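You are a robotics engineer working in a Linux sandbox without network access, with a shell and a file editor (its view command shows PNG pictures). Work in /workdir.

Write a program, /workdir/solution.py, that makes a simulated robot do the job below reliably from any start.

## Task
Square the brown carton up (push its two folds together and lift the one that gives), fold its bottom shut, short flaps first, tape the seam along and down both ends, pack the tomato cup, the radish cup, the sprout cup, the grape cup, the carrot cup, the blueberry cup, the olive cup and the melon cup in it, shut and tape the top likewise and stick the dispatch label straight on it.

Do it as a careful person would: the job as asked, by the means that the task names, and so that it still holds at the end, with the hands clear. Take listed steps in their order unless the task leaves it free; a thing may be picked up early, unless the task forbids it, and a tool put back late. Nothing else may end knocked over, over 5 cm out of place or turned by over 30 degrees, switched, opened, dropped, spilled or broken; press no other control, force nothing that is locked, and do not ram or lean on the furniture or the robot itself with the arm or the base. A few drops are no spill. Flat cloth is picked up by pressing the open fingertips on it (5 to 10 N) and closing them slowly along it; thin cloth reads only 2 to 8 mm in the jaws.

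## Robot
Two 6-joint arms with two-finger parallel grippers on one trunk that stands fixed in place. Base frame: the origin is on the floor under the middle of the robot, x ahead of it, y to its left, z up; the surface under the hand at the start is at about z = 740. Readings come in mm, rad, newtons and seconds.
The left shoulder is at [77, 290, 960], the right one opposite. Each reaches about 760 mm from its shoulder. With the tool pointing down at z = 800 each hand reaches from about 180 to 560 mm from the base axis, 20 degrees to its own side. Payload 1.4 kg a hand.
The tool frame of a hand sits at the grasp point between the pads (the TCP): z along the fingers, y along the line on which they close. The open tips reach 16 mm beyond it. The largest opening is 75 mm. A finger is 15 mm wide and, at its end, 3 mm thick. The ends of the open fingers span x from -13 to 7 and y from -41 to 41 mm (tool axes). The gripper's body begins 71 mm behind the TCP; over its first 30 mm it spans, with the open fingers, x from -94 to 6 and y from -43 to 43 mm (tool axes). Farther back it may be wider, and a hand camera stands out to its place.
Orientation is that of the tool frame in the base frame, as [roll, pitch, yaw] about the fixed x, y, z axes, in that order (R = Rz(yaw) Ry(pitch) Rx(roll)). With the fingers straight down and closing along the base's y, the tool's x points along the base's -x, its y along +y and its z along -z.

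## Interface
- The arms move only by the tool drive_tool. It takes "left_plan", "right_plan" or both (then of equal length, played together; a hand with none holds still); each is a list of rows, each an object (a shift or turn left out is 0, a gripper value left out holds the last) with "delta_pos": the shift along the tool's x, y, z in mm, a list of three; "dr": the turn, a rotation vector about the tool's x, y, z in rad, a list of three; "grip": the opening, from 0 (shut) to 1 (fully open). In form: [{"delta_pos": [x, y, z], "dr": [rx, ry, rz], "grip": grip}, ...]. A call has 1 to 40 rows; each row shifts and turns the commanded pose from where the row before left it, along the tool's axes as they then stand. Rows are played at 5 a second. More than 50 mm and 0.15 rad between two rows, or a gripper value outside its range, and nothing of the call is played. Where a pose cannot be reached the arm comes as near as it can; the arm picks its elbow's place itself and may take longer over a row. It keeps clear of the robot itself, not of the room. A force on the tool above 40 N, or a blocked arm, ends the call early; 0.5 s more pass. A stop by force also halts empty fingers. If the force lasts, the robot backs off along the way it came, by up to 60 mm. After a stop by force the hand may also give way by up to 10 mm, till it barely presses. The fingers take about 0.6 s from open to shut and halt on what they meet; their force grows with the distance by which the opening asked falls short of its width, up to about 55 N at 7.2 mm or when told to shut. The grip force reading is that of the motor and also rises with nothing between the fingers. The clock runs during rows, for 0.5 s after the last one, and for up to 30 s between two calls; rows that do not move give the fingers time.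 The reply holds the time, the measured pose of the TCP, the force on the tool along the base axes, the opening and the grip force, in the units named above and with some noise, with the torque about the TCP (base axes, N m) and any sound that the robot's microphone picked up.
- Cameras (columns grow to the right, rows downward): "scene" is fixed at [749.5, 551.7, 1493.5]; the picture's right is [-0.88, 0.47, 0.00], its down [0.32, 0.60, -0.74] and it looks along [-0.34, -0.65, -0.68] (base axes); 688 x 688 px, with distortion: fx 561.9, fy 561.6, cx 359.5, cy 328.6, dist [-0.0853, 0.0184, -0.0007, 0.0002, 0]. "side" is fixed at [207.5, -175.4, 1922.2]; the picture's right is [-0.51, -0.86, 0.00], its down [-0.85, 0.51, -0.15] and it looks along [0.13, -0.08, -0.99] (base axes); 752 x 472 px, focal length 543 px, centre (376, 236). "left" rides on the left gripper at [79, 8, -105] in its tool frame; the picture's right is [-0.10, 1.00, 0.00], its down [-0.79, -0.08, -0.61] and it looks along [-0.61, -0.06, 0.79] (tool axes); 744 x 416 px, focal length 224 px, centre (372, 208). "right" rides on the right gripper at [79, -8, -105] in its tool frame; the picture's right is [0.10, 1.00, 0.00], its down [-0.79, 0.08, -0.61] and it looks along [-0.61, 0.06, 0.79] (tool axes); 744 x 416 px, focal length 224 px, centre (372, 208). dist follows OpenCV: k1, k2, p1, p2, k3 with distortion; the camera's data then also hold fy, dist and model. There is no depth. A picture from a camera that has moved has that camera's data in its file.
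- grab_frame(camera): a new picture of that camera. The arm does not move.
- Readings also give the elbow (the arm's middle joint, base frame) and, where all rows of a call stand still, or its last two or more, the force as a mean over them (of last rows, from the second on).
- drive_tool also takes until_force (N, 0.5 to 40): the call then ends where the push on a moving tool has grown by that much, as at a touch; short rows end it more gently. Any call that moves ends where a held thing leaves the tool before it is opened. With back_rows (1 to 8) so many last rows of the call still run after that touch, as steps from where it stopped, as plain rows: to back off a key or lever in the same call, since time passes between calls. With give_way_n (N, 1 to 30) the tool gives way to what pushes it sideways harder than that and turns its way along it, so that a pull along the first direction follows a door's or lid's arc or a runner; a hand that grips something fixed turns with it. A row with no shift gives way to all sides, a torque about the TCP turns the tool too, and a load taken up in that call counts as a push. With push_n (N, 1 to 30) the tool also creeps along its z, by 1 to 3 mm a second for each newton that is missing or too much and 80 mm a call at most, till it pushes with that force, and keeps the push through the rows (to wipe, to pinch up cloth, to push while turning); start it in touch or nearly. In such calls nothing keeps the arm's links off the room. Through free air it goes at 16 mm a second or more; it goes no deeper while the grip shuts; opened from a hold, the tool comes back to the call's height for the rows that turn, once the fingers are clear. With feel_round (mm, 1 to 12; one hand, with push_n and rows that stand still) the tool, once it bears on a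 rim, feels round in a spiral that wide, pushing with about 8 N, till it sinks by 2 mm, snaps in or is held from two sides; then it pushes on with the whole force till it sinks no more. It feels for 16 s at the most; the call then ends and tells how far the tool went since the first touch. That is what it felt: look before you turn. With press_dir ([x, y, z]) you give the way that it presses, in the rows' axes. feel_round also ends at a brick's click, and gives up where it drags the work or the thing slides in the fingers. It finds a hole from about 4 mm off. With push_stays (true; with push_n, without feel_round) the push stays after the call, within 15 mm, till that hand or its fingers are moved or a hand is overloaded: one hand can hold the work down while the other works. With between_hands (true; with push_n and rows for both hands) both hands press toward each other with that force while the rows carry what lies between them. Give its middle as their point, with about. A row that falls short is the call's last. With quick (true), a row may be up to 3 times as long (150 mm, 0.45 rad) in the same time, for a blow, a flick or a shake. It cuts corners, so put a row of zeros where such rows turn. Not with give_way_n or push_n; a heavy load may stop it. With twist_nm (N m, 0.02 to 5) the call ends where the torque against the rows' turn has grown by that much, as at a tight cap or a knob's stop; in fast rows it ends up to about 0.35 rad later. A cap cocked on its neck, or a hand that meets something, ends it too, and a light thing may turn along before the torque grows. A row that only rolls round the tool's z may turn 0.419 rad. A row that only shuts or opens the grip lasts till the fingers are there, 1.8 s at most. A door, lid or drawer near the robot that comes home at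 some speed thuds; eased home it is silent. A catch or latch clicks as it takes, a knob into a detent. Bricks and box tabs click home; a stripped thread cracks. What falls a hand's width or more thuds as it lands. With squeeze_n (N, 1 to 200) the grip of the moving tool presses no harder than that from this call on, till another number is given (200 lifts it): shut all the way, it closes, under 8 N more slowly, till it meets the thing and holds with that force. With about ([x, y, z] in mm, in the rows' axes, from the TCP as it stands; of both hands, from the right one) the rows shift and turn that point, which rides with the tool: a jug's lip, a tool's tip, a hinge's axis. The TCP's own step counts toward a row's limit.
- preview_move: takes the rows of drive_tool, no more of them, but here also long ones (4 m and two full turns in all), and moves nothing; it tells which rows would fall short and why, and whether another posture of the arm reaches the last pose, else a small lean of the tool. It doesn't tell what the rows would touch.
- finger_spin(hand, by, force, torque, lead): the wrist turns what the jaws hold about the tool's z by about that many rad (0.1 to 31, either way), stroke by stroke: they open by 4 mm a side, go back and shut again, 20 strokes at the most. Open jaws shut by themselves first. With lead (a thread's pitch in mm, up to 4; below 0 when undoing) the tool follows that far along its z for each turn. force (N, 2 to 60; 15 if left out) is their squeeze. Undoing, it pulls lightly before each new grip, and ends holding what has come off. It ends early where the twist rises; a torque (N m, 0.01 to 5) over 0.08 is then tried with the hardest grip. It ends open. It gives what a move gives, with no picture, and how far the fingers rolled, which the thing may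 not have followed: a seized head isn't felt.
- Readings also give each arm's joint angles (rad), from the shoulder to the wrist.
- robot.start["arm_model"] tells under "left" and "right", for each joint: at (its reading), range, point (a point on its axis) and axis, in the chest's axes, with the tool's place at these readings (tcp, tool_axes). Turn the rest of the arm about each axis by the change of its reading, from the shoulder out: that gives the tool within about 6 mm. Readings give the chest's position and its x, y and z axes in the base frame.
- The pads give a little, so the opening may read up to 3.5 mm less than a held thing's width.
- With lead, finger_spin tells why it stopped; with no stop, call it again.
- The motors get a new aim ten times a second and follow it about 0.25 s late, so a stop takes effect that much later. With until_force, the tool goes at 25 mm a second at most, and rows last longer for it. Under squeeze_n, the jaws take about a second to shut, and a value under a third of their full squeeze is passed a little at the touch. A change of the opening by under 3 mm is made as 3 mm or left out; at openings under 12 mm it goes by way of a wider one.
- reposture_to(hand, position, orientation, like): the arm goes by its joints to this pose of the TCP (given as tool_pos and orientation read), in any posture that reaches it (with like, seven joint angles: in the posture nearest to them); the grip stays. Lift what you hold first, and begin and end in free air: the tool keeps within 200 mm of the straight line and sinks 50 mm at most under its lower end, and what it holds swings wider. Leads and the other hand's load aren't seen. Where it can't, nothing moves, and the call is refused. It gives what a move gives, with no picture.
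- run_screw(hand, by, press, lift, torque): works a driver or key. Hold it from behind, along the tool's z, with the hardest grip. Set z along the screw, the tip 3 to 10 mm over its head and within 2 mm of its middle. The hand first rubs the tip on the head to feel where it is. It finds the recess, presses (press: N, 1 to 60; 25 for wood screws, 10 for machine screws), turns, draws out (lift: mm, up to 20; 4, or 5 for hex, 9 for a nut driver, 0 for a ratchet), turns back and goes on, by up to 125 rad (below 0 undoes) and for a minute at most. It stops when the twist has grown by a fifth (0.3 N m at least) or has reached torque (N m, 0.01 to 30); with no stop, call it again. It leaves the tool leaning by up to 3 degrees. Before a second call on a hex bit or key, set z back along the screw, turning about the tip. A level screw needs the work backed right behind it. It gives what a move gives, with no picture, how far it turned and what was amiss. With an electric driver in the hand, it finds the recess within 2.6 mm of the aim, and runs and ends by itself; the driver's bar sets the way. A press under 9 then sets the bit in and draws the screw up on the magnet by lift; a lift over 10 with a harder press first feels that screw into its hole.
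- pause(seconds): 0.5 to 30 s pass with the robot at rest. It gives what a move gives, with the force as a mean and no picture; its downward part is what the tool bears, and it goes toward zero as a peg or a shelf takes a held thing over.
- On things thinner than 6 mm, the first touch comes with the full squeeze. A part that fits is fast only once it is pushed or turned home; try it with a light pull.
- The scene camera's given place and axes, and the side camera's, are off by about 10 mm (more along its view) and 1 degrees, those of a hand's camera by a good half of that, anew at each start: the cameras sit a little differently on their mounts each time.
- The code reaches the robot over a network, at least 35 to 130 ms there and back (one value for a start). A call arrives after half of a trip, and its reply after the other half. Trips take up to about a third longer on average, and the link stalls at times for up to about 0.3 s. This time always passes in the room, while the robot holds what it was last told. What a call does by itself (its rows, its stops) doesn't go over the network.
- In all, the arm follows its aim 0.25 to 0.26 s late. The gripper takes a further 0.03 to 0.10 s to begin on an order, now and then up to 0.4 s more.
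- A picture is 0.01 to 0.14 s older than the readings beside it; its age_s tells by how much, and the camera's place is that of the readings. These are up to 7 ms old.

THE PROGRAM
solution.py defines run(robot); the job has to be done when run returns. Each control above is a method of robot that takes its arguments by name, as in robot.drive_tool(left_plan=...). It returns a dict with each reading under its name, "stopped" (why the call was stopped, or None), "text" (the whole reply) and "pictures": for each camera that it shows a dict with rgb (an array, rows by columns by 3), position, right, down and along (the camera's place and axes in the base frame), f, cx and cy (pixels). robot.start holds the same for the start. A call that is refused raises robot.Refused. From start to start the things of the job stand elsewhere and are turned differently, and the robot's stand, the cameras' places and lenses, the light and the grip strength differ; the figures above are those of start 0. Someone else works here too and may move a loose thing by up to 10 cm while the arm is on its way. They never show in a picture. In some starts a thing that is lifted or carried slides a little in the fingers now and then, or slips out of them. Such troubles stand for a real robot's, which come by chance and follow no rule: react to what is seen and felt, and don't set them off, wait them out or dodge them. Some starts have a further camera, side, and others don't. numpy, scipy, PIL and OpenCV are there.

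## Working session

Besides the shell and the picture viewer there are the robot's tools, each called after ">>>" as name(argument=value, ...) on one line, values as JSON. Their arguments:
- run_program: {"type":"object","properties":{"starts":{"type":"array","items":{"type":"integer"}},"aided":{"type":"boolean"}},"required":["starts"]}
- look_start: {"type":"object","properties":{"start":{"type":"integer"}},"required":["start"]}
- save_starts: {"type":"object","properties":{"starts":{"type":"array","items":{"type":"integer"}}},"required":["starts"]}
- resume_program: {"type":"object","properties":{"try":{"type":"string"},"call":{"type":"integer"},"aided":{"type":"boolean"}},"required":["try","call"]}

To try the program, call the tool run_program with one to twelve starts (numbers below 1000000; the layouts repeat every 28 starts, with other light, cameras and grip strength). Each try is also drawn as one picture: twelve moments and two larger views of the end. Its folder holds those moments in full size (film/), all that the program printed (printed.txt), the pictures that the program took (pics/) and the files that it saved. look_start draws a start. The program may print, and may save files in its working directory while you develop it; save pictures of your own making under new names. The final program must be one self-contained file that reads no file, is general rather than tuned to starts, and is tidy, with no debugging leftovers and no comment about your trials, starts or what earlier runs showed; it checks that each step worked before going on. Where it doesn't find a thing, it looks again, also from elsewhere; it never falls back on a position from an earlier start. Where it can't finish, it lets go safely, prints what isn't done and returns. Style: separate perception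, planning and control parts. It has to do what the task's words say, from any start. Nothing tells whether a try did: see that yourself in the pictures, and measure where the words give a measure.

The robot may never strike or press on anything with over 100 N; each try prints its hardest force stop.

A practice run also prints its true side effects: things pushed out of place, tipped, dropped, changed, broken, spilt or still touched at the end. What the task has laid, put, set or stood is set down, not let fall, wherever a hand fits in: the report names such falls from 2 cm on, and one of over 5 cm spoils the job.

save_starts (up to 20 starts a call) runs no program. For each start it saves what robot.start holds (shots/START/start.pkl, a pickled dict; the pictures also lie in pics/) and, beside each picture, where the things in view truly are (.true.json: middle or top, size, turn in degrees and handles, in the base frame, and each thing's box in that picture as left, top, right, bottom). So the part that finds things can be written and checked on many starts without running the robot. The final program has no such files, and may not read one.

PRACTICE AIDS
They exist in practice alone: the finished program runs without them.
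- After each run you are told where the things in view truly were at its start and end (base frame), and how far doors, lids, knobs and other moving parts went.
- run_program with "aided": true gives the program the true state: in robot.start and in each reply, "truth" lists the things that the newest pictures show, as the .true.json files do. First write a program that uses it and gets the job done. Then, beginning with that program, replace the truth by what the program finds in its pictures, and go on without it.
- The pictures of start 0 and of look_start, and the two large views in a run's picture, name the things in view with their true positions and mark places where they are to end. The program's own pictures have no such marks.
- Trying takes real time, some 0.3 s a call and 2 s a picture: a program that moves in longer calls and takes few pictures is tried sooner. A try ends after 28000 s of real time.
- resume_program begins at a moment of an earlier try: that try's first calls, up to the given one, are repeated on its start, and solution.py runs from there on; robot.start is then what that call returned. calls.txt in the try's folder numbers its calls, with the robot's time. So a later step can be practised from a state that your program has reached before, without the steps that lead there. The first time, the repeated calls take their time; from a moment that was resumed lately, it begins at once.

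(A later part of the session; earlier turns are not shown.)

```bash
cd /workdir; ls dev runs | head -80; cat mk.sh
```

```text
dev:
arms.py
body.py
cam.py
ctl.py
e1.py
e10.py
e2.py
e3.py
e4.py
e5.py
e6.py
e7.py
e8.py
e9.py
kin.py
t0.py
tools.py
world.py

runs:
003_start0
004_start8
005_start11
006_start11
007_start11
008_start11
009_start11
010_start11
011_start11
012_start11
013_start11
014_start11
015_start11
016_start11
017_start11
018_start11
019_start11
020_start11
021_start11
022_start11
023_start11
024_start11
025_start11
026_start11
027_start11
#!/bin/bash
# usage: mk.sh exp.py  -> solution.py = kin body world arms tools + exp
cd /workdir; cat dev/kin.py dev/body.py dev/world.py dev/arms.py dev/tools.py "$@" > solution.py; python3 -m py_compile solution.py
```

```bash
cd /workdir; cat dev/kin.py dev/body.py
```

```text
import math
import numpy as np
import cv2
from scipy.spatial.transform import Rotation

# ---------------------------------------------------------------- geometry

X, Y, Z = np.eye(3)
HANDS = ("left", "right")


def vec(*values):
    return np.array(values, float)


def unit(v):
    v = np.asarray(v, float)
    return v / max(float(np.linalg.norm(v)), 1e-12)


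def norm(v):
    return float(np.linalg.norm(v))


def cross(a, b):
    return np.array([a[1] * b[2] - a[2] * b[1], a[2] * b[0] - a[0] * b[2], a[0] * b[1] - a[1] * b[0]])


def sind(degrees):
    return math.sin(math.radians(degrees))


def cosd(degrees):
    return math.cos(math.radians(degrees))


def rot(rotvec):
    return cv2.Rodrigues(np.asarray(rotvec, float))[0]


def turn(axis, degrees):
    return rot(unit(axis) * math.radians(degrees))


def rotvec_of(R):
    return Rotation.from_matrix(R).as_rotvec()


def pose(R=None, p=(0, 0, 0)):
    T = np.eye(4)
    if R is not None:
        T[:3, :3] = R
    T[:3, 3] = p
    return T


def inv(T):
    return pose(T[:3, :3].T, -T[:3, :3].T @ T[:3, 3])


def apply(T, points):
    return np.asarray(points, float) @ T[:3, :3].T + T[:3, 3]


def shifted(T, d):
    return pose(T[:3, :3], T[:3, 3] + np.asarray(d, float))


def about(point, axis, degrees):
    """The rigid motion that turns about a line."""
    R = turn(axis, degrees)
    point = np.asarray(point, float)
    return pose(R, point - R @ point)


def axes_zx(z, x):
    z = unit(z)
    x = unit(np.asarray(x, float) - z * np.dot(x, z))
    return np.column_stack([x, cross(z, x), z])


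def axes_zy(z, y):
    z = unit(z)
    y = unit(np.asarray(y, float) - z * np.dot(y, z))
    return np.column_stack([cross(y, z), y, z])


def heading(degrees):
    return vec(math.cos(math.radians(degrees)), math.sin(math.radians(degrees)), 0)


def bearing(v):
    return math.degrees(math.atan2(v[1], v[0]))


def wrap(degrees, period=360.0):
    return (degrees + period / 2) % period - period / 2


def blend(A, B, s):
    return pose(A[:3, :3] @ rot(rotvec_of(A[:3, :3].T @ B[:3, :3]) * s), A[:3, 3] * (1 - s) + B[:3, 3] * s)


def gap(A, B):
    """Distance (mm) and angle (rad) between two poses."""
    c = (np.trace(A[:3, :3].T @ B[:3, :3]) - 1) / 2
    return norm(A[:3, 3] - B[:3, 3]), math.acos(max(-1.0, min(1.0, c)))


# -------------------------------------------------------------- kinematics

class Kinematics:
    """Forward and closed-form inverse kinematics of one arm, from the robot's arm model."""

    USED = [0, 1, 3, 4, 5, 6]

    def __init__(self, start, hand):
        model = start["arm_model"][hand]
        chest = pose(np.array(start["chest axes"], float).T, start["chest position"])
        self.q0 = np.array(model["at"], float)[self.USED]
        self.low, self.high = np.array(model["range"], float)[self.USED].T
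        self.points = apply(chest, np.array(model["point"], float)[self.USED])
        self.axes = np.array([unit(chest[:3, :3] @ a) for a in np.array(model["axis"], float)[self.USED]])
        tool = np.array(model["tool_axes"], float)
        self.tool0 = chest @ pose(axes_zx(tool[2], tool[0]), model["tcp"])
        pts, ax = self.points, self.axes
        self.wrist0 = pts[5] + ax[5] * np.dot(pts[4] - pts[5], ax[5])
        self.wrist_in_tool = apply(inv(self.tool0), self.wrist0)
        self.base = pts[0]
        self.side0 = ax[1]
        self.out0 = cross(self.side0, Z)
        flat = lambda p: vec(np.dot(p - self.base, self.out0), p[2])
        self.shoulder2 = flat(pts[1])
        links = [flat(pts[2]) - flat(pts[1]), flat(pts[3]) - flat(pts[2]), flat(self.wrist0) - flat(pts[3])]
        self.length = [norm(v) for v in links]
        self.pitch0 = [-math.atan2(v[1], v[0]) for v in links]
        self.low[2] = self.q0[2] - (self.pitch0[1] - self.pitch0[0]) + 0.15

    def chain(self, q):
        """The motion of each link from the model's posture."""
        T, out = np.eye(4), []
        for k in range(6):
            R = rot(self.axes[k] * (q[k] - self.q0[k]))
            T = T @ pose(R, self.points[k] - R @ self.points[k])
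            out.append(T)
        return out

    def forward(self, q):
        return self.chain(q)[-1] @ self.tool0

    def skeleton(self, q):
        """Shoulder, elbow, wrist pitch joint and wrist centre, and the tool's pose."""
        c = self.chain(q)
        pts = [apply(c[0], self.points[1]), apply(c[1], self.points[2]), apply(c[2], self.points[3]),
               apply(c[3], self.wrist0)]
        return np.array(pts), c[-1] @ self.tool0

    def inverse(self, T):
        """Joint angles for a tool pose (limits unchecked), or None where the arm is too short."""
        w = apply(T, self.wrist_in_tool) - self.base
        azimuth = math.atan2(w[1], w[0])
        out = vec(math.cos(azimuth), math.sin(azimuth), 0)
        side = cross(Z, out)
        q = self.q0.copy()
        swing = math.radians(wrap(math.degrees(azimuth) - bearing(self.out0)))
        q[0] += swing * np.sign(self.axes[0][2])
        q[0] = (q[0] + math.pi - 0.2) % (2 * math.pi) - math.pi + 0.2
        z = T[:3, 2]
        pitch = -math.atan2(z[2], np.dot(z, out))
        if pitch < -1.9:
            pitch += 2 * math.pi
        r = math.hypot(w[0], w[1]) - self.length[2] * math.cos(pitch) - self.shoulder2[0]
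        h = w[2] + self.base[2] + self.length[2] * math.sin(pitch) - self.shoulder2[1]
        a, b, d = self.length[0], self.length[1], math.hypot(r, h)
        if d >= a + b or d <= abs(a - b):
            return None
        line = -math.atan2(h, r)
        upper = line - math.acos((a * a + d * d - b * b) / (2 * a * d))
        fore = line + math.acos((b * b + d * d - a * a) / (2 * b * d))
        q[1] += upper - self.pitch0[0]
        q[2] += fore - self.pitch0[1] - (upper - self.pitch0[0])
        q[3] += pitch - self.pitch0[2] - (fore - self.pitch0[1])
        rest = (rot(Z * swing) @ rot(self.side0 * (pitch - self.pitch0[2]))).T @ T[:3, :3]
        yaw_axis, z0 = self.axes[4], self.tool0[:3, 2]
        yaw = math.atan2(np.dot(cross(z0, rest[:, 2]), yaw_axis), np.dot(z0, rest[:, 2]))
        q[4] += yaw
        x0, x = self.tool0[:3, 0], rot(-yaw_axis * yaw) @ rest[:, 0]
        q[5] += math.atan2(np.dot(cross(x0, x), self.axes[5]), np.dot(x0, x))
        q[5] = (q[5] + math.pi) % (2 * math.pi) - math.pi
        return q

    def margin(self, q):
        """How far (rad) the posture is from its nearest joint limit; below 0 beyond one."""
        if q is None:
            return -9.0
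        return float(min((q - self.low).min(), (self.high - q).min()))

    def slack(self, T):
        return self.margin(self.inverse(T))

    def jacobian(self, q, point):
        """Rows: the motion (mm) of a point of the hand and its turn, for a turn of each joint."""
        J = np.zeros((6, 6))
        for k, T in enumerate(self.chain(q)):
            axis = T[:3, :3] @ self.axes[k]
            J[:3, k], J[3:, k] = cross(axis, point - apply(T, self.points[k])), axis
        return J

    STIFFNESS = np.array([250.0, 320.0, 280.0, 13.5, 13.5, 12.0])

    def loaded(self, T, force, point=None, torque=(0, 0, 0)):
        """The pose to command so that the soft arm, standing at T, exerts this force (N) at the point."""
        q = self.inverse(T)
        if q is None:
            return T
        J = self.jacobian(q, T[:3, 3] if point is None else point)
        tau = J[:3].T @ np.asarray(force, float) / 1000 + J[3:].T @ np.asarray(torque, float)
        return self.forward(q + tau / self.STIFFNESS) @ inv(self.forward(q)) @ T


# ------------------------------------------------- planning: room and paths

TABLE = 740.0
TIP = vec(-3, 0, 16)
FULL_OPENING = 75.0
CAMERA_IN_TOOL = {"left": vec(79, 8, -105), "right": vec(79, -8, -105)}
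FINGER_BALLS = np.array([[-3, 1, 12, 4.5], [-4, 3, 3, 8], [-7, 5, -12, 11], [-6, 8, -30, 13], [-28, 7, -32, 11],
                         [-8, 12, -54, 16], [-35, 12, -54, 16], [-62, 10, -58, 13]], float)
PALM_BALLS = np.array([[-12, 26, -84, 20], [-12, -26, -84, 20], [-76, 26, -84, 20], [-76, -26, -84, 20],
                       [-44, 18, -92, 28], [-44, -18, -92, 28], [-44, 0, -128, 35], [-44, 0, -166, 36],
                       [12, 0, -98, 14], [38, 0, -101, 9], [57, 0, -103, 9]], float)


def box(T, half):
    return T, np.asarray(half, float), False


def drum(T, radius, half_height):
    return T, vec(radius, radius, half_height), True


def hand_balls(hand, opening):
    """Balls (x, y, z, radius) that cover a hand, in its tool frame; the fingers' balls come first."""
    one = FINGER_BALLS + vec(0, opening / 2, 0, 0)
    return np.vstack([one, one * vec(1, -1, 1, 1), PALM_BALLS, np.append(CAMERA_IN_TOOL[hand], 20)])


def placed(T, balls):
    return np.column_stack([apply(T, balls[:, :3]), balls[:, 3]])


def arm_balls(kin, q, tool_balls):
    """Balls that cover the hand (first) and the moving links of an arm."""
    links = kin.chain(q)
    shoulder, elbow, pitch = (apply(links[k], kin.points[k + 1]) for k in range(3))
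    wrist = apply(links[3], kin.wrist0)
    motor = wrist + 1.4 * (apply(links[3], kin.points[4]) - wrist)
    along = unit(pitch - elbow)
    knee = elbow + 14 * along + 56 * cross(along, links[0][:3, :3] @ kin.side0)
    centres = [motor, (motor + pitch) / 2] + [pitch + (knee - pitch) * s for s in (0, 0.2, 0.4, 0.6, 0.8, 1)] \
        + [elbow + (shoulder - elbow) * s for s in (0, 0.25, 0.5)]
    radii = [36, 36, 42, 38, 38, 42, 48, 48, 48, 42, 42]
    return np.vstack([placed(links[-1] @ kin.tool0, tool_balls), np.column_stack([centres, radii])])


class Room:
    """What an arm has to keep clear of: named groups of boxes and drums, and balls."""

    def __init__(self, groups, balls=None):
        self.groups = groups
        shapes = [s for group in groups.values() for s in group]
        self.names = [name for name, group in groups.items() for _ in group]
        self.axes = np.array([s[0][:3, :3] for s in shapes])
        self.offsets = np.einsum("sj,sjk->sk", np.array([s[0][:3, 3] for s in shapes]), self.axes)[:, None]
        self.halves = np.array([s[1] for s in shapes])[:, None]
        self.round = np.array([s[2] for s in shapes])
        self.balls = balls

    def without(self, *names):
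        return Room({k: v for k, v in self.groups.items() if k not in names}, self.balls)

    def plus(self, **groups):
        return Room({**self.groups, **groups}, self.balls)

    def gaps(self, balls):
        """The free distance from each shape (rows) to each ball (columns)."""
        local = np.abs(balls[:, :3] @ self.axes - self.offsets)
        local[self.round, :, 0] = np.hypot(local[self.round, :, 0], local[self.round, :, 1])
        local[self.round, :, 1] = 0
        out = local - self.halves
        return np.sqrt((np.maximum(out, 0) ** 2).sum(2)) + np.minimum(out.max(2), 0) - balls[:, 3]

    def clearance(self, balls):
        least = self.gaps(balls).min()
        return float(least if self.balls is None else min(least, ball_gap(balls, self.balls)))


def ball_gap(a, b):
    d = np.sqrt(((a[:, None, :3] - b[None, :, :3]) ** 2).sum(2))
    return float((d - a[:, None, 3] - b[None, :, 3]).min())


FIXED_SHAPES = {
    "table": [box(pose(None, [0, 0, TABLE - 100]), [3000, 3000, 100])],
    "robot": [box(pose(None, [0, 0, 830]), [125, 420, 70]), drum(pose(None, [-60, 0, 1200]), 70, 400),
              box(pose(None, [0, 0, 1450]), [170, 120, 110])],
}


class PathPlanner:
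    """Free moves of one arm in joint space: straight if that is clear, else by two random trees."""

    WEIGHTS = vec(1.0, 1.0, 0.8, 0.55, 0.5, 0.4)

    def __init__(self, kin, room, tool_balls, seed=0):
        self.kin, self.room, self.tool_balls = kin, room, tool_balls
        self.random = np.random.default_rng(seed)
        self.low, self.high = kin.low + 0.1, kin.high - 0.1
        self.low[4], self.high[4] = kin.low[4] + 0.2, kin.high[4] - 0.2
        self.ends, self.margin = [], 0.0

    def clearance(self, q):
        return self.room.clearance(arm_balls(self.kin, q, self.tool_balls))

    def distance(self, a, b):
        return np.sqrt((((a - b) * self.WEIGHTS) ** 2).sum(-1))

    def free(self, q):
        """Near the ends the path may be as tight as they are; elsewhere it keeps the margin."""
        need = min([self.margin] + [c - 1 + 60 * self.distance(q, end) for end, c in self.ends])
        return self.clearance(q) >= need

    def open_between(self, a, b):
        count = max(1, math.ceil(self.distance(a, b) / 0.035))
        order = sorted(range(1, count + 1), key=lambda k: -(k & -k))
        return all(self.free(a + (b - a) * k / count) for k in order)

    def plan(self, start, goal):
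        self.ends = [(start, self.clearance(start)), (goal, self.clearance(goal))]
        for self.margin, rounds in ((35, 250), (20, 500), (8, 1500)):
            path = [start, goal] if self.open_between(start, goal) else self.grow(start, goal, rounds)
            if path:
                return self.shorten(path)
        return None

    def sample(self, start, goal, spread):
        middle = start + (goal - start) * self.random.random()
        return np.clip(middle + self.random.normal(0, spread, 6) / np.sqrt(self.WEIGHTS), self.low, self.high)

    def grow(self, start, goal, rounds):
        trees = [([start], [-1]), ([goal], [-1])]
        for k in range(rounds):
            mine, other = trees[k % 2], trees[1 - k % 2]
            target = self.sample(start, goal, self.random.choice([0.15, 0.3, 0.6]))
            if self.extend(mine, target, 2) is not None and self.extend(other, mine[0][-1], 30):
                halves = []
                for nodes, parents in trees:
                    chain, at = [], len(nodes) - 1
                    while at >= 0:
                        chain.append(nodes[at])
                        at = parents[at]
                    halves.append(chain)
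                return halves[0][::-1] + halves[1][1:]
        return None

    def extend(self, tree, target, steps):
        """True if the tree has reached the target, False if it came nearer, None if it is stuck."""
        nodes, parents = tree
        at, result = int(np.argmin(self.distance(np.array(nodes), target))), None
        for _ in range(steps):
            far = self.distance(nodes[at], target)
            q = nodes[at] + (target - nodes[at]) * min(1.0, 0.16 / max(far, 1e-9))
            if not self.open_between(nodes[at], q):
                break
            nodes.append(q)
            parents.append(at)
            at, result = len(nodes) - 1, far <= 0.16
            if result:
                break
        return result

    def shorten(self, path):
        for _ in range(40 if len(path) > 2 else 0):
            if len(path) < 3:
                break
            i, j = sorted(self.random.choice(len(path) - 1, 2, replace=False))
            a = path[i] + (path[i + 1] - path[i]) * self.random.random()
            b = path[j] + (path[j + 1] - path[j]) * self.random.random()
            if self.open_between(path[i], path[j + 1]):
                path = path[:i + 1] + path[j + 1:]
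            elif self.open_between(a, b):
                path = path[:i + 1] + [a, b] + path[j + 1:]
        return path
```

```bash
cd /workdir; cat dev/world.py dev/arms.py dev/tools.py
```

```text
# ------------------------------------------------------ what is known of the job

CUP_RADIUS, CUP_HEIGHT = 27.0, 60.0
HALF_LENGTH, HALF_WIDTH, HALF_HEIGHT, BOARD, FLAP = 125.0, 85.0, 48.0, 4.0, 86.0
SIDES = ("left", "right", "near", "far")
ROLLER, ROLLER_RADIUS = vec(232, -41, 0), 14.0
GUN_BALLS = np.array([[-45, 0, 0, 22], [-15, 0, 0, 22], [118, 26, 0, 52], [90, 50, 0, 30], [146, 50, 0, 30],
                      [118, 55, 0, 30], [146, 2, 0, 30], [90, 2, 0, 30], [185, -10, 0, 28], [218, -20, 14, 16],
                      [218, -20, -14, 16], [232, -41, 14, 14], [232, -41, -14, 14]], float)


class Carton:
    """The carton as a ring of four walls. Its frame has x along the length, toward the robot's right, and z
    through the opening that is being worked on. Flap angles run from 0 (straight on) to 90 (shut)."""

    def __init__(self, T, skew=90.0, upper=None, lower=None):
        self.T, self.skew = T, skew
        self.upper = dict(upper or dict.fromkeys(SIDES, 0.0))
        self.lower = dict(lower or dict.fromkeys(SIDES, 0.0))

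    def but(self, T=None, skew=None, **upper):
        return Carton(self.T if T is None else T, self.skew if skew is None else skew, {**self.upper, **upper},
                      self.lower)

    def wall(self, side):
        """A wall's frame (x along it, y outward, z as the carton's) at its middle, and its half length."""
        slant = vec(cosd(self.skew), sind(self.skew), 0)
        across = vec(slant[1], -slant[0], 0)
        out, middle, half = {"left": (-across, -X * HALF_LENGTH, HALF_WIDTH), "right": (across, X * HALF_LENGTH, HALF_WIDTH),
                             "near": (-Y, -slant * HALF_WIDTH, HALF_LENGTH), "far": (Y, slant * HALF_WIDTH, HALF_LENGTH)}[side]
        return self.T @ pose(axes_zy(Z, out), middle + out * BOARD / 2), half

    def flap(self, side, angle=None, upper=True):
        """A flap's frame on the middle of its crease: x along the crease, y out of its face, z toward its edge."""
        W, half = self.wall(side)
        if angle is None:
            angle = (self.upper if upper else self.lower)[side]
        height = HALF_HEIGHT - (BOARD if half == HALF_WIDTH else 0)
        return W @ pose(None if upper else turn(Y, 180)) @ pose(turn(X, angle), Z * height)

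    def flap_shape(self, side, angle=None, upper=True):
        return box(self.flap(side, angle, upper) @ pose(None, Z * FLAP / 2), [self.wall(side)[1] - 2, BOARD / 2, FLAP / 2])

    def groups(self):
        walls = [box(W, [half + 2, BOARD / 2, HALF_HEIGHT]) for W, half in map(self.wall, SIDES)]
        out = {"carton": walls + [self.flap_shape(side, upper=False) for side in SIDES]}
        return {**out, **{side + " flap": [self.flap_shape(side)] for side in SIDES}}


def gun_shapes(G):
    return [box(G, [60, 12, 20]), drum(G @ pose(None, [118, 26, 2]), 55, 30), drum(G @ pose(None, ROLLER), 15, 28),
            box(G @ pose(turn(Z, -55), [197, 0, 0]), [55, 16, 28]), box(G @ pose(None, [150, -10, -27]), [85, 35, 2])]


def feeder_shapes(L):
    """L is the label's frame: y along its length, away from the end that stands out."""
    return [box(L @ pose(None, [0, 28, -38]), [50, 58, 38]), box(L, [38, 57, 1])]


class World:
    def __init__(self):
        self.cups, self.carton, self.gun, self.label, self.leaflet = {}, None, None, None, []

    def groups(self):
        out = dict(FIXED_SHAPES)
        out.update({name: [drum(pose(None, p + Z * CUP_HEIGHT / 2), CUP_RADIUS + 1, CUP_HEIGHT / 2)] for name, p in self.cups.items()})
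        if self.carton is not None:
            out.update(self.carton.groups())
        if self.gun is not None:
            out["gun"] = gun_shapes(self.gun)
        if self.label is not None:
            out["feeder"] = feeder_shapes(self.label)
        if self.leaflet:
            out["leaflet"] = self.leaflet
        return out


# ------------------------------------------------------- planning: hand poses

def strain(kin, T, room, tool_balls, skip=None, want=25.0):
    """How awkward a tool pose is: 0 with room to spare, 1 at a joint's end or in touch, more beyond.
    The balls that `skip` picks may touch. Also gives the arm's balls."""
    q = kin.inverse(T)
    if q is None:
        return 6 + norm(T[:3, 3] - kin.base) / 200, None
    balls = arm_balls(kin, q, tool_balls)
    tested = balls if skip is None else np.delete(balls, skip, 0)
    return max(0.0, 1 - kin.margin(q) / 0.35, 1 - room.clearance(tested) / want), balls


def minimise(cost, seeds, spread, rounds=14, brood=14, seed=1):
    """A small evolution strategy: the best parameters near the seeds, and their cost."""
    random = np.random.default_rng(seed)
    spread = np.asarray(spread, float)
    pool = sorted(((cost(np.asarray(s, float)), k, np.asarray(s, float)) for k, s in enumerate(seeds)))
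    for k in range(rounds):
        parents = pool[:max(1, 4 - 4 * k // rounds)]
        scale = 0.85 ** (k * 14 / rounds)
        for j in range(brood):
            child = parents[j % len(parents)][2] + random.normal(0, 1, len(spread)) * spread * scale
            pool.append((cost(child), len(seeds) + k * brood + j, child))
        pool = sorted(pool)[:4]
    return pool[0][2], pool[0][0]


# ----------------------------------------------------------------- control

class Trouble(Exception):
    """A step cannot go on as planned."""


def between(start, poses, step, swing):
    """Evenly spaced poses from the start through the given ones."""
    out = []
    for goal in poses:
        far, angle = gap(start, goal)
        count = max(1, math.ceil(far / step - 1e-6), math.ceil(angle / swing - 1e-6))
        out += [blend(start, goal, (k + 1) / count) for k in range(count)]
        start = goal
    return out


class Arms:
    """Both arms: readings, the commanded poses, and moves given as poses in the base frame."""

    def __init__(self, robot, world):
        self.robot, self.world, self.state = robot, world, robot.start
        self.kin = {hand: Kinematics(robot.start, hand) for hand in HANDS}
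        self.aim = {hand: self.read(hand) for hand in HANDS}
        self.load = {hand: np.zeros((0, 4)) for hand in HANDS}

    def read(self, hand):
        R = Rotation.from_euler("xyz", self.state[hand + "_orientation"]).as_matrix()
        return pose(R, self.state[hand + "_tool_pos"])

    def joints(self, hand):
        return np.array(self.state[hand + "_joint angles"], float)[Kinematics.USED]

    def force(self, hand):
        return np.array(self.state[hand + "_ft_force"], float)

    def opening(self, hand):
        return float(self.state[hand + "_opening"])

    def tool_balls(self, hand, opening=None):
        return np.vstack([hand_balls(hand, self.opening(hand) if opening is None else opening), self.load[hand]])

    def room(self, hand):
        """All that this hand has to keep clear of, with the other arm where it is now."""
        other = HANDS[1 - HANDS.index(hand)]
        return Room(self.world.groups(), arm_balls(self.kin[other], self.joints(other), self.tool_balls(other)))

    def play(self, paths, grips=None, **options):
        """Plays poses, one a row, for one hand or both. Gives None, or why the move ended early."""
        count = max(len(path) for path in paths.values())
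        for first in range(0, count, 40):
            plans = {}
            for hand, path in paths.items():
                rows = []
                for k in range(first, min(first + 40, count)):
                    T = path[min(k, len(path) - 1)]
                    step = inv(self.aim[hand]) @ T
                    rows.append({"delta_pos": step[:3, 3].tolist(), "dr": rotvec_of(step[:3, :3]).tolist()})
                    self.aim[hand] = T
                if grips and grips.get(hand) is not None:
                    rows[0]["grip"] = min(1.0, max(0.0, grips[hand] / FULL_OPENING))
                plans[hand + "_plan"] = rows
            self.state = self.robot.drive_tool(**plans, **options)
            why = self.state["stopped"] or ("out of reach" if "out of reach" in self.state["text"] else None)
            if why:
                self.aim.update({hand: self.read(hand) for hand in paths})
                return why
        return None

    def move(self, hand, *poses, step=25.0, swing=0.11, grip=None, **options):
        return self.play({hand: between(self.aim[hand], poses, step, swing)}, {hand: grip}, **options)

    def both(self, pairs, step=25.0, swing=0.11, grips=None, **options):
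        """Moves both hands in step through pairs of poses (left, right)."""
        paths, last = {hand: [] for hand in HANDS}, [self.aim[hand] for hand in HANDS]
        for pair in pairs:
            count = max(len(between(a, [b], step, swing)) for a, b in zip(last, pair))
            for hand, a, b in zip(HANDS, last, pair):
                paths[hand] += [blend(a, b, (k + 1) / count) for k in range(count)]
            last = pair
        return self.play(paths, grips, **options)

    def grip(self, hand, opening, rows=1, **options):
        return self.play({hand: [self.aim[hand]] * rows}, {hand: opening}, **options)

    def travel(self, hand, goal, grip=None, room=None, pace=1.0):
        """Goes to a pose by a clear way; the fingers go to the given opening (mm) meanwhile."""
        kin = self.kin[hand]
        target = kin.inverse(goal)
        if kin.margin(target) < -0.1:
            raise Trouble("a pose is out of the %s arm's reach" % hand)
        balls = self.tool_balls(hand, max(self.opening(hand), grip or 0))
        for attempt in range(3):
            start = kin.inverse(self.aim[hand])
            start = self.joints(hand) if start is None else start
            way = PathPlanner(kin, room or self.room(hand), balls, attempt).plan(start, target)
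            if way is None:
                break
            rows, last, before = [], self.aim[hand], self.aim[hand]
            for a, b in zip(way, way[1:]):
                for s in np.linspace(0, 1, 2 + int(np.abs(b - a).max() / 0.012))[1:]:
                    T = kin.forward(a + (b - a) * s)
                    far, angle = gap(last, T)
                    if far > 38 * pace or angle > 0.13:
                        rows.append(before)
                        last = before
                    before = T
            if self.play({hand: between(self.aim[hand], rows + [goal], 48, 0.148)}, {hand: grip}) is None:
                return
        raise Trouble("no clear way for the %s arm" % hand)


# ------------------------------------------------------------- dev tools
import sys, pickle, os
np.set_printoptions(precision=1, suppress=True, linewidth=220)
MODEL = {'arm_model': {'left': {'at': [0.54681, 0.28187, 0.0, 1.52646, 1.32959, 1.56364, 0.54262], 'range': [[-2.58309, 3.01942], [-1.53589, 2.05949], [0.0, 0.0], [0.03491, 3.05433], [-1.53589, 1.53589], [0.03491, 3.10669], [-2.05949, 2.05949]], 'point': [[60.0, 300.0, -40.9], [77.1, 289.6, 0.0], [77.1, 289.6, 0.0], [139.8, 251.4, 253.6], [355.3, 120.2, 254.2], [389.3, 99.6, 180.4], [355.5, 119.8, 144.9]], 'axis': [[0.0, 0.0, -1.0], [0.5199, 0.8542, 0.0], [0.0, 0.0, 0.0], [0.5199, 0.8542, 0.0], [0.5199, 0.8542, 0.0], [0.8542, -0.5199, 0.0037], [0.0006, 0.008, 1.0]], 'slides': [False, False, False, False, False, False, False], 'tcp': [311.4, 119.0, 14.0], 'tool_axes': [[-1.0, 0.0043, 0.0005], [0.0042, 1.0, -0.008], [-0.0006, -0.008, -1.0]]}, 'right': {'at': [0.31608, 0.28152, 0.0, 1.52699, 1.32837, 1.57464, 0.31137], 'range': [[-2.58309, 3.01942], [-1.53589, 2.05949], [0.0, 0.0], [0.03491, 3.05433], [-1.53589, 1.53589], [0.03491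, 3.10669], [-2.05949, 2.05949]], 'point': [[60.0, -300.0, -40.9], [79.0, -293.8, 0.0], [79.0, -293.8, 0.0], [148.7, -271.0, 253.6], [388.4, -192.6, 254.3], [426.3, -180.2, 180.4], [389.0, -192.6, 145.0]], 'axis': [[0.0, 0.0, 1.0], [-0.3108, 0.9505, 0.0], [0.0, 0.0, 0.0], [-0.3108, 0.9505, 0.0], [-0.3108, 0.9505, 0.0], [-0.9505, -0.3108, -0.0047], [0.0057, -0.0022, -1.0]], 'slides': [False, False, False, False, False, False, False], 'tcp': [345.7, -193.1, 13.7], 'tool_axes': [[-1.0, -0.0048, -0.0057], [-0.0047, 1.0, -0.0022], [0.0057, -0.0022, -1.0]]}}, 'chest axes': [[1.0, 0.0, 0.0], [0.0, 1.0, 0.0], [0.0, 0.0, 1.0]], 'chest position': [0.0, 0.0, 960.0]}

class Spy:
    """Dev wrapper round the robot: logs calls, keeps the newest truth."""
    def __init__(self, robot):
        self.r = robot; self.Refused = robot.Refused; self.calls = 0
        self.start = dict(robot.start)
        if "arm_model" not in self.start: self.start.update(MODEL)
        self.truth = {}; self.note(robot.start); self.verbose = True; self.arms = None
    def note(self, r):
        self.fresh = {t["name"]: t for t in r.get("truth", []) or []}
        self.truth.update(self.fresh)
    def grab_frame(self, camera):
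        r = self.r.grab_frame(camera=camera); self.calls += 1; self.note(r); return r
    def preview_move(self, **k):
        self.calls += 1; return self.r.preview_move(**k)
    def pause(self, **k):
        self.calls += 1; return self.r.pause(**k)
    def drive_tool(self, **k):
        r = self.r.drive_tool(**k); self.calls += 1
        f = sys._getframe(1)
        while f.f_code.co_name in ("play", "move", "both", "grip") and f.f_back: f = f.f_back
        tag = f.f_code.co_name
        if tag == "travel": tag = f.f_back.f_code.co_name + ">"; f = f.f_back
        s = "%3d %5.1f %-16s" % (self.calls, r["t"], "%s:%d" % (tag[:12], f.f_lineno))
        for h in HANDS:
            if h + "_plan" in k and self.arms:
                T = pose(Rotation.from_euler("xyz", r[h + "_orientation"]).as_matrix(), r[h + "_tool_pos"]); A = self.arms.aim[h]
                s += " %s%s e%s a%.0f F%s o%.1f" % (h[0].upper(), np.round(T[:3, 3]).astype(int), np.round(T[:3, 3] - A[:3, 3]).astype(int), math.degrees(gap(T, A)[1]), np.round(r[h + "_ft_force"]).astype(int), r[h + "_opening"])
        extra = [l for l in r["text"].split("\n") if l.strip() and not l.startswith(("t:", "left_", "right_", "stops so", "stopped in", "chest", "left joints", "right joints", "truth", "hardest"))]
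        s += " " + (r["stopped"] or "")[:90] + " | ".join(extra)[:170]
        if self.verbose or r["stopped"] or extra: print(s)
        with open("log.txt", "a") as o:
            o.write(repr({"n": self.calls, "tag": tag, "aim": {h: self.arms.aim[h].tolist() for h in HANDS} if self.arms else None, "s": {a: v for a, v in r.items() if a not in ("pictures", "text")}}) + "\n")
        return r
    def angles(self, *cams):
        self.truth = {k: v for k, v in self.truth.items() if "carton" not in k}
        for c in cams or ("scene",): self.grab_frame(c)
        c = self.truth.get("brown carton")
        print("      ", " ".join("%s=%d" % ("".join(w[0] for w in n.split()[2:]), t["now"]) for n, t in self.truth.items() if "now" in t), (c["centre"], c["yaw"], c["tilt"]) if c else "")


def setup(robot):
    spy = Spy(robot); world = World(); arms = Arms(spy, world); spy.arms = arms
    return spy, world, arms


def truth_things(spy, world):
    for n, t in spy.truth.items():
        if n.endswith(" cup"): world.cups[n] = vec(*t["centre"]) - Z * 30
        elif n == "dispatch label": world.label = pose(turn(Z, t["yaw"]), t["centre"])
        elif n == "red tape gun" and t["centre"][2] < 775: world.gun = pose(turn(Z, t["yaw"]), t["handles"][0])


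def tool_at(p, R, point=TIP):
    return pose(R, p - R @ point)


def wall_grip(p, a, e, psi, side=1):
    return tool_at(p, axes_zx(a * cosd(psi) + e * sind(psi), side * (a * sind(psi) - e * cosd(psi))))
```

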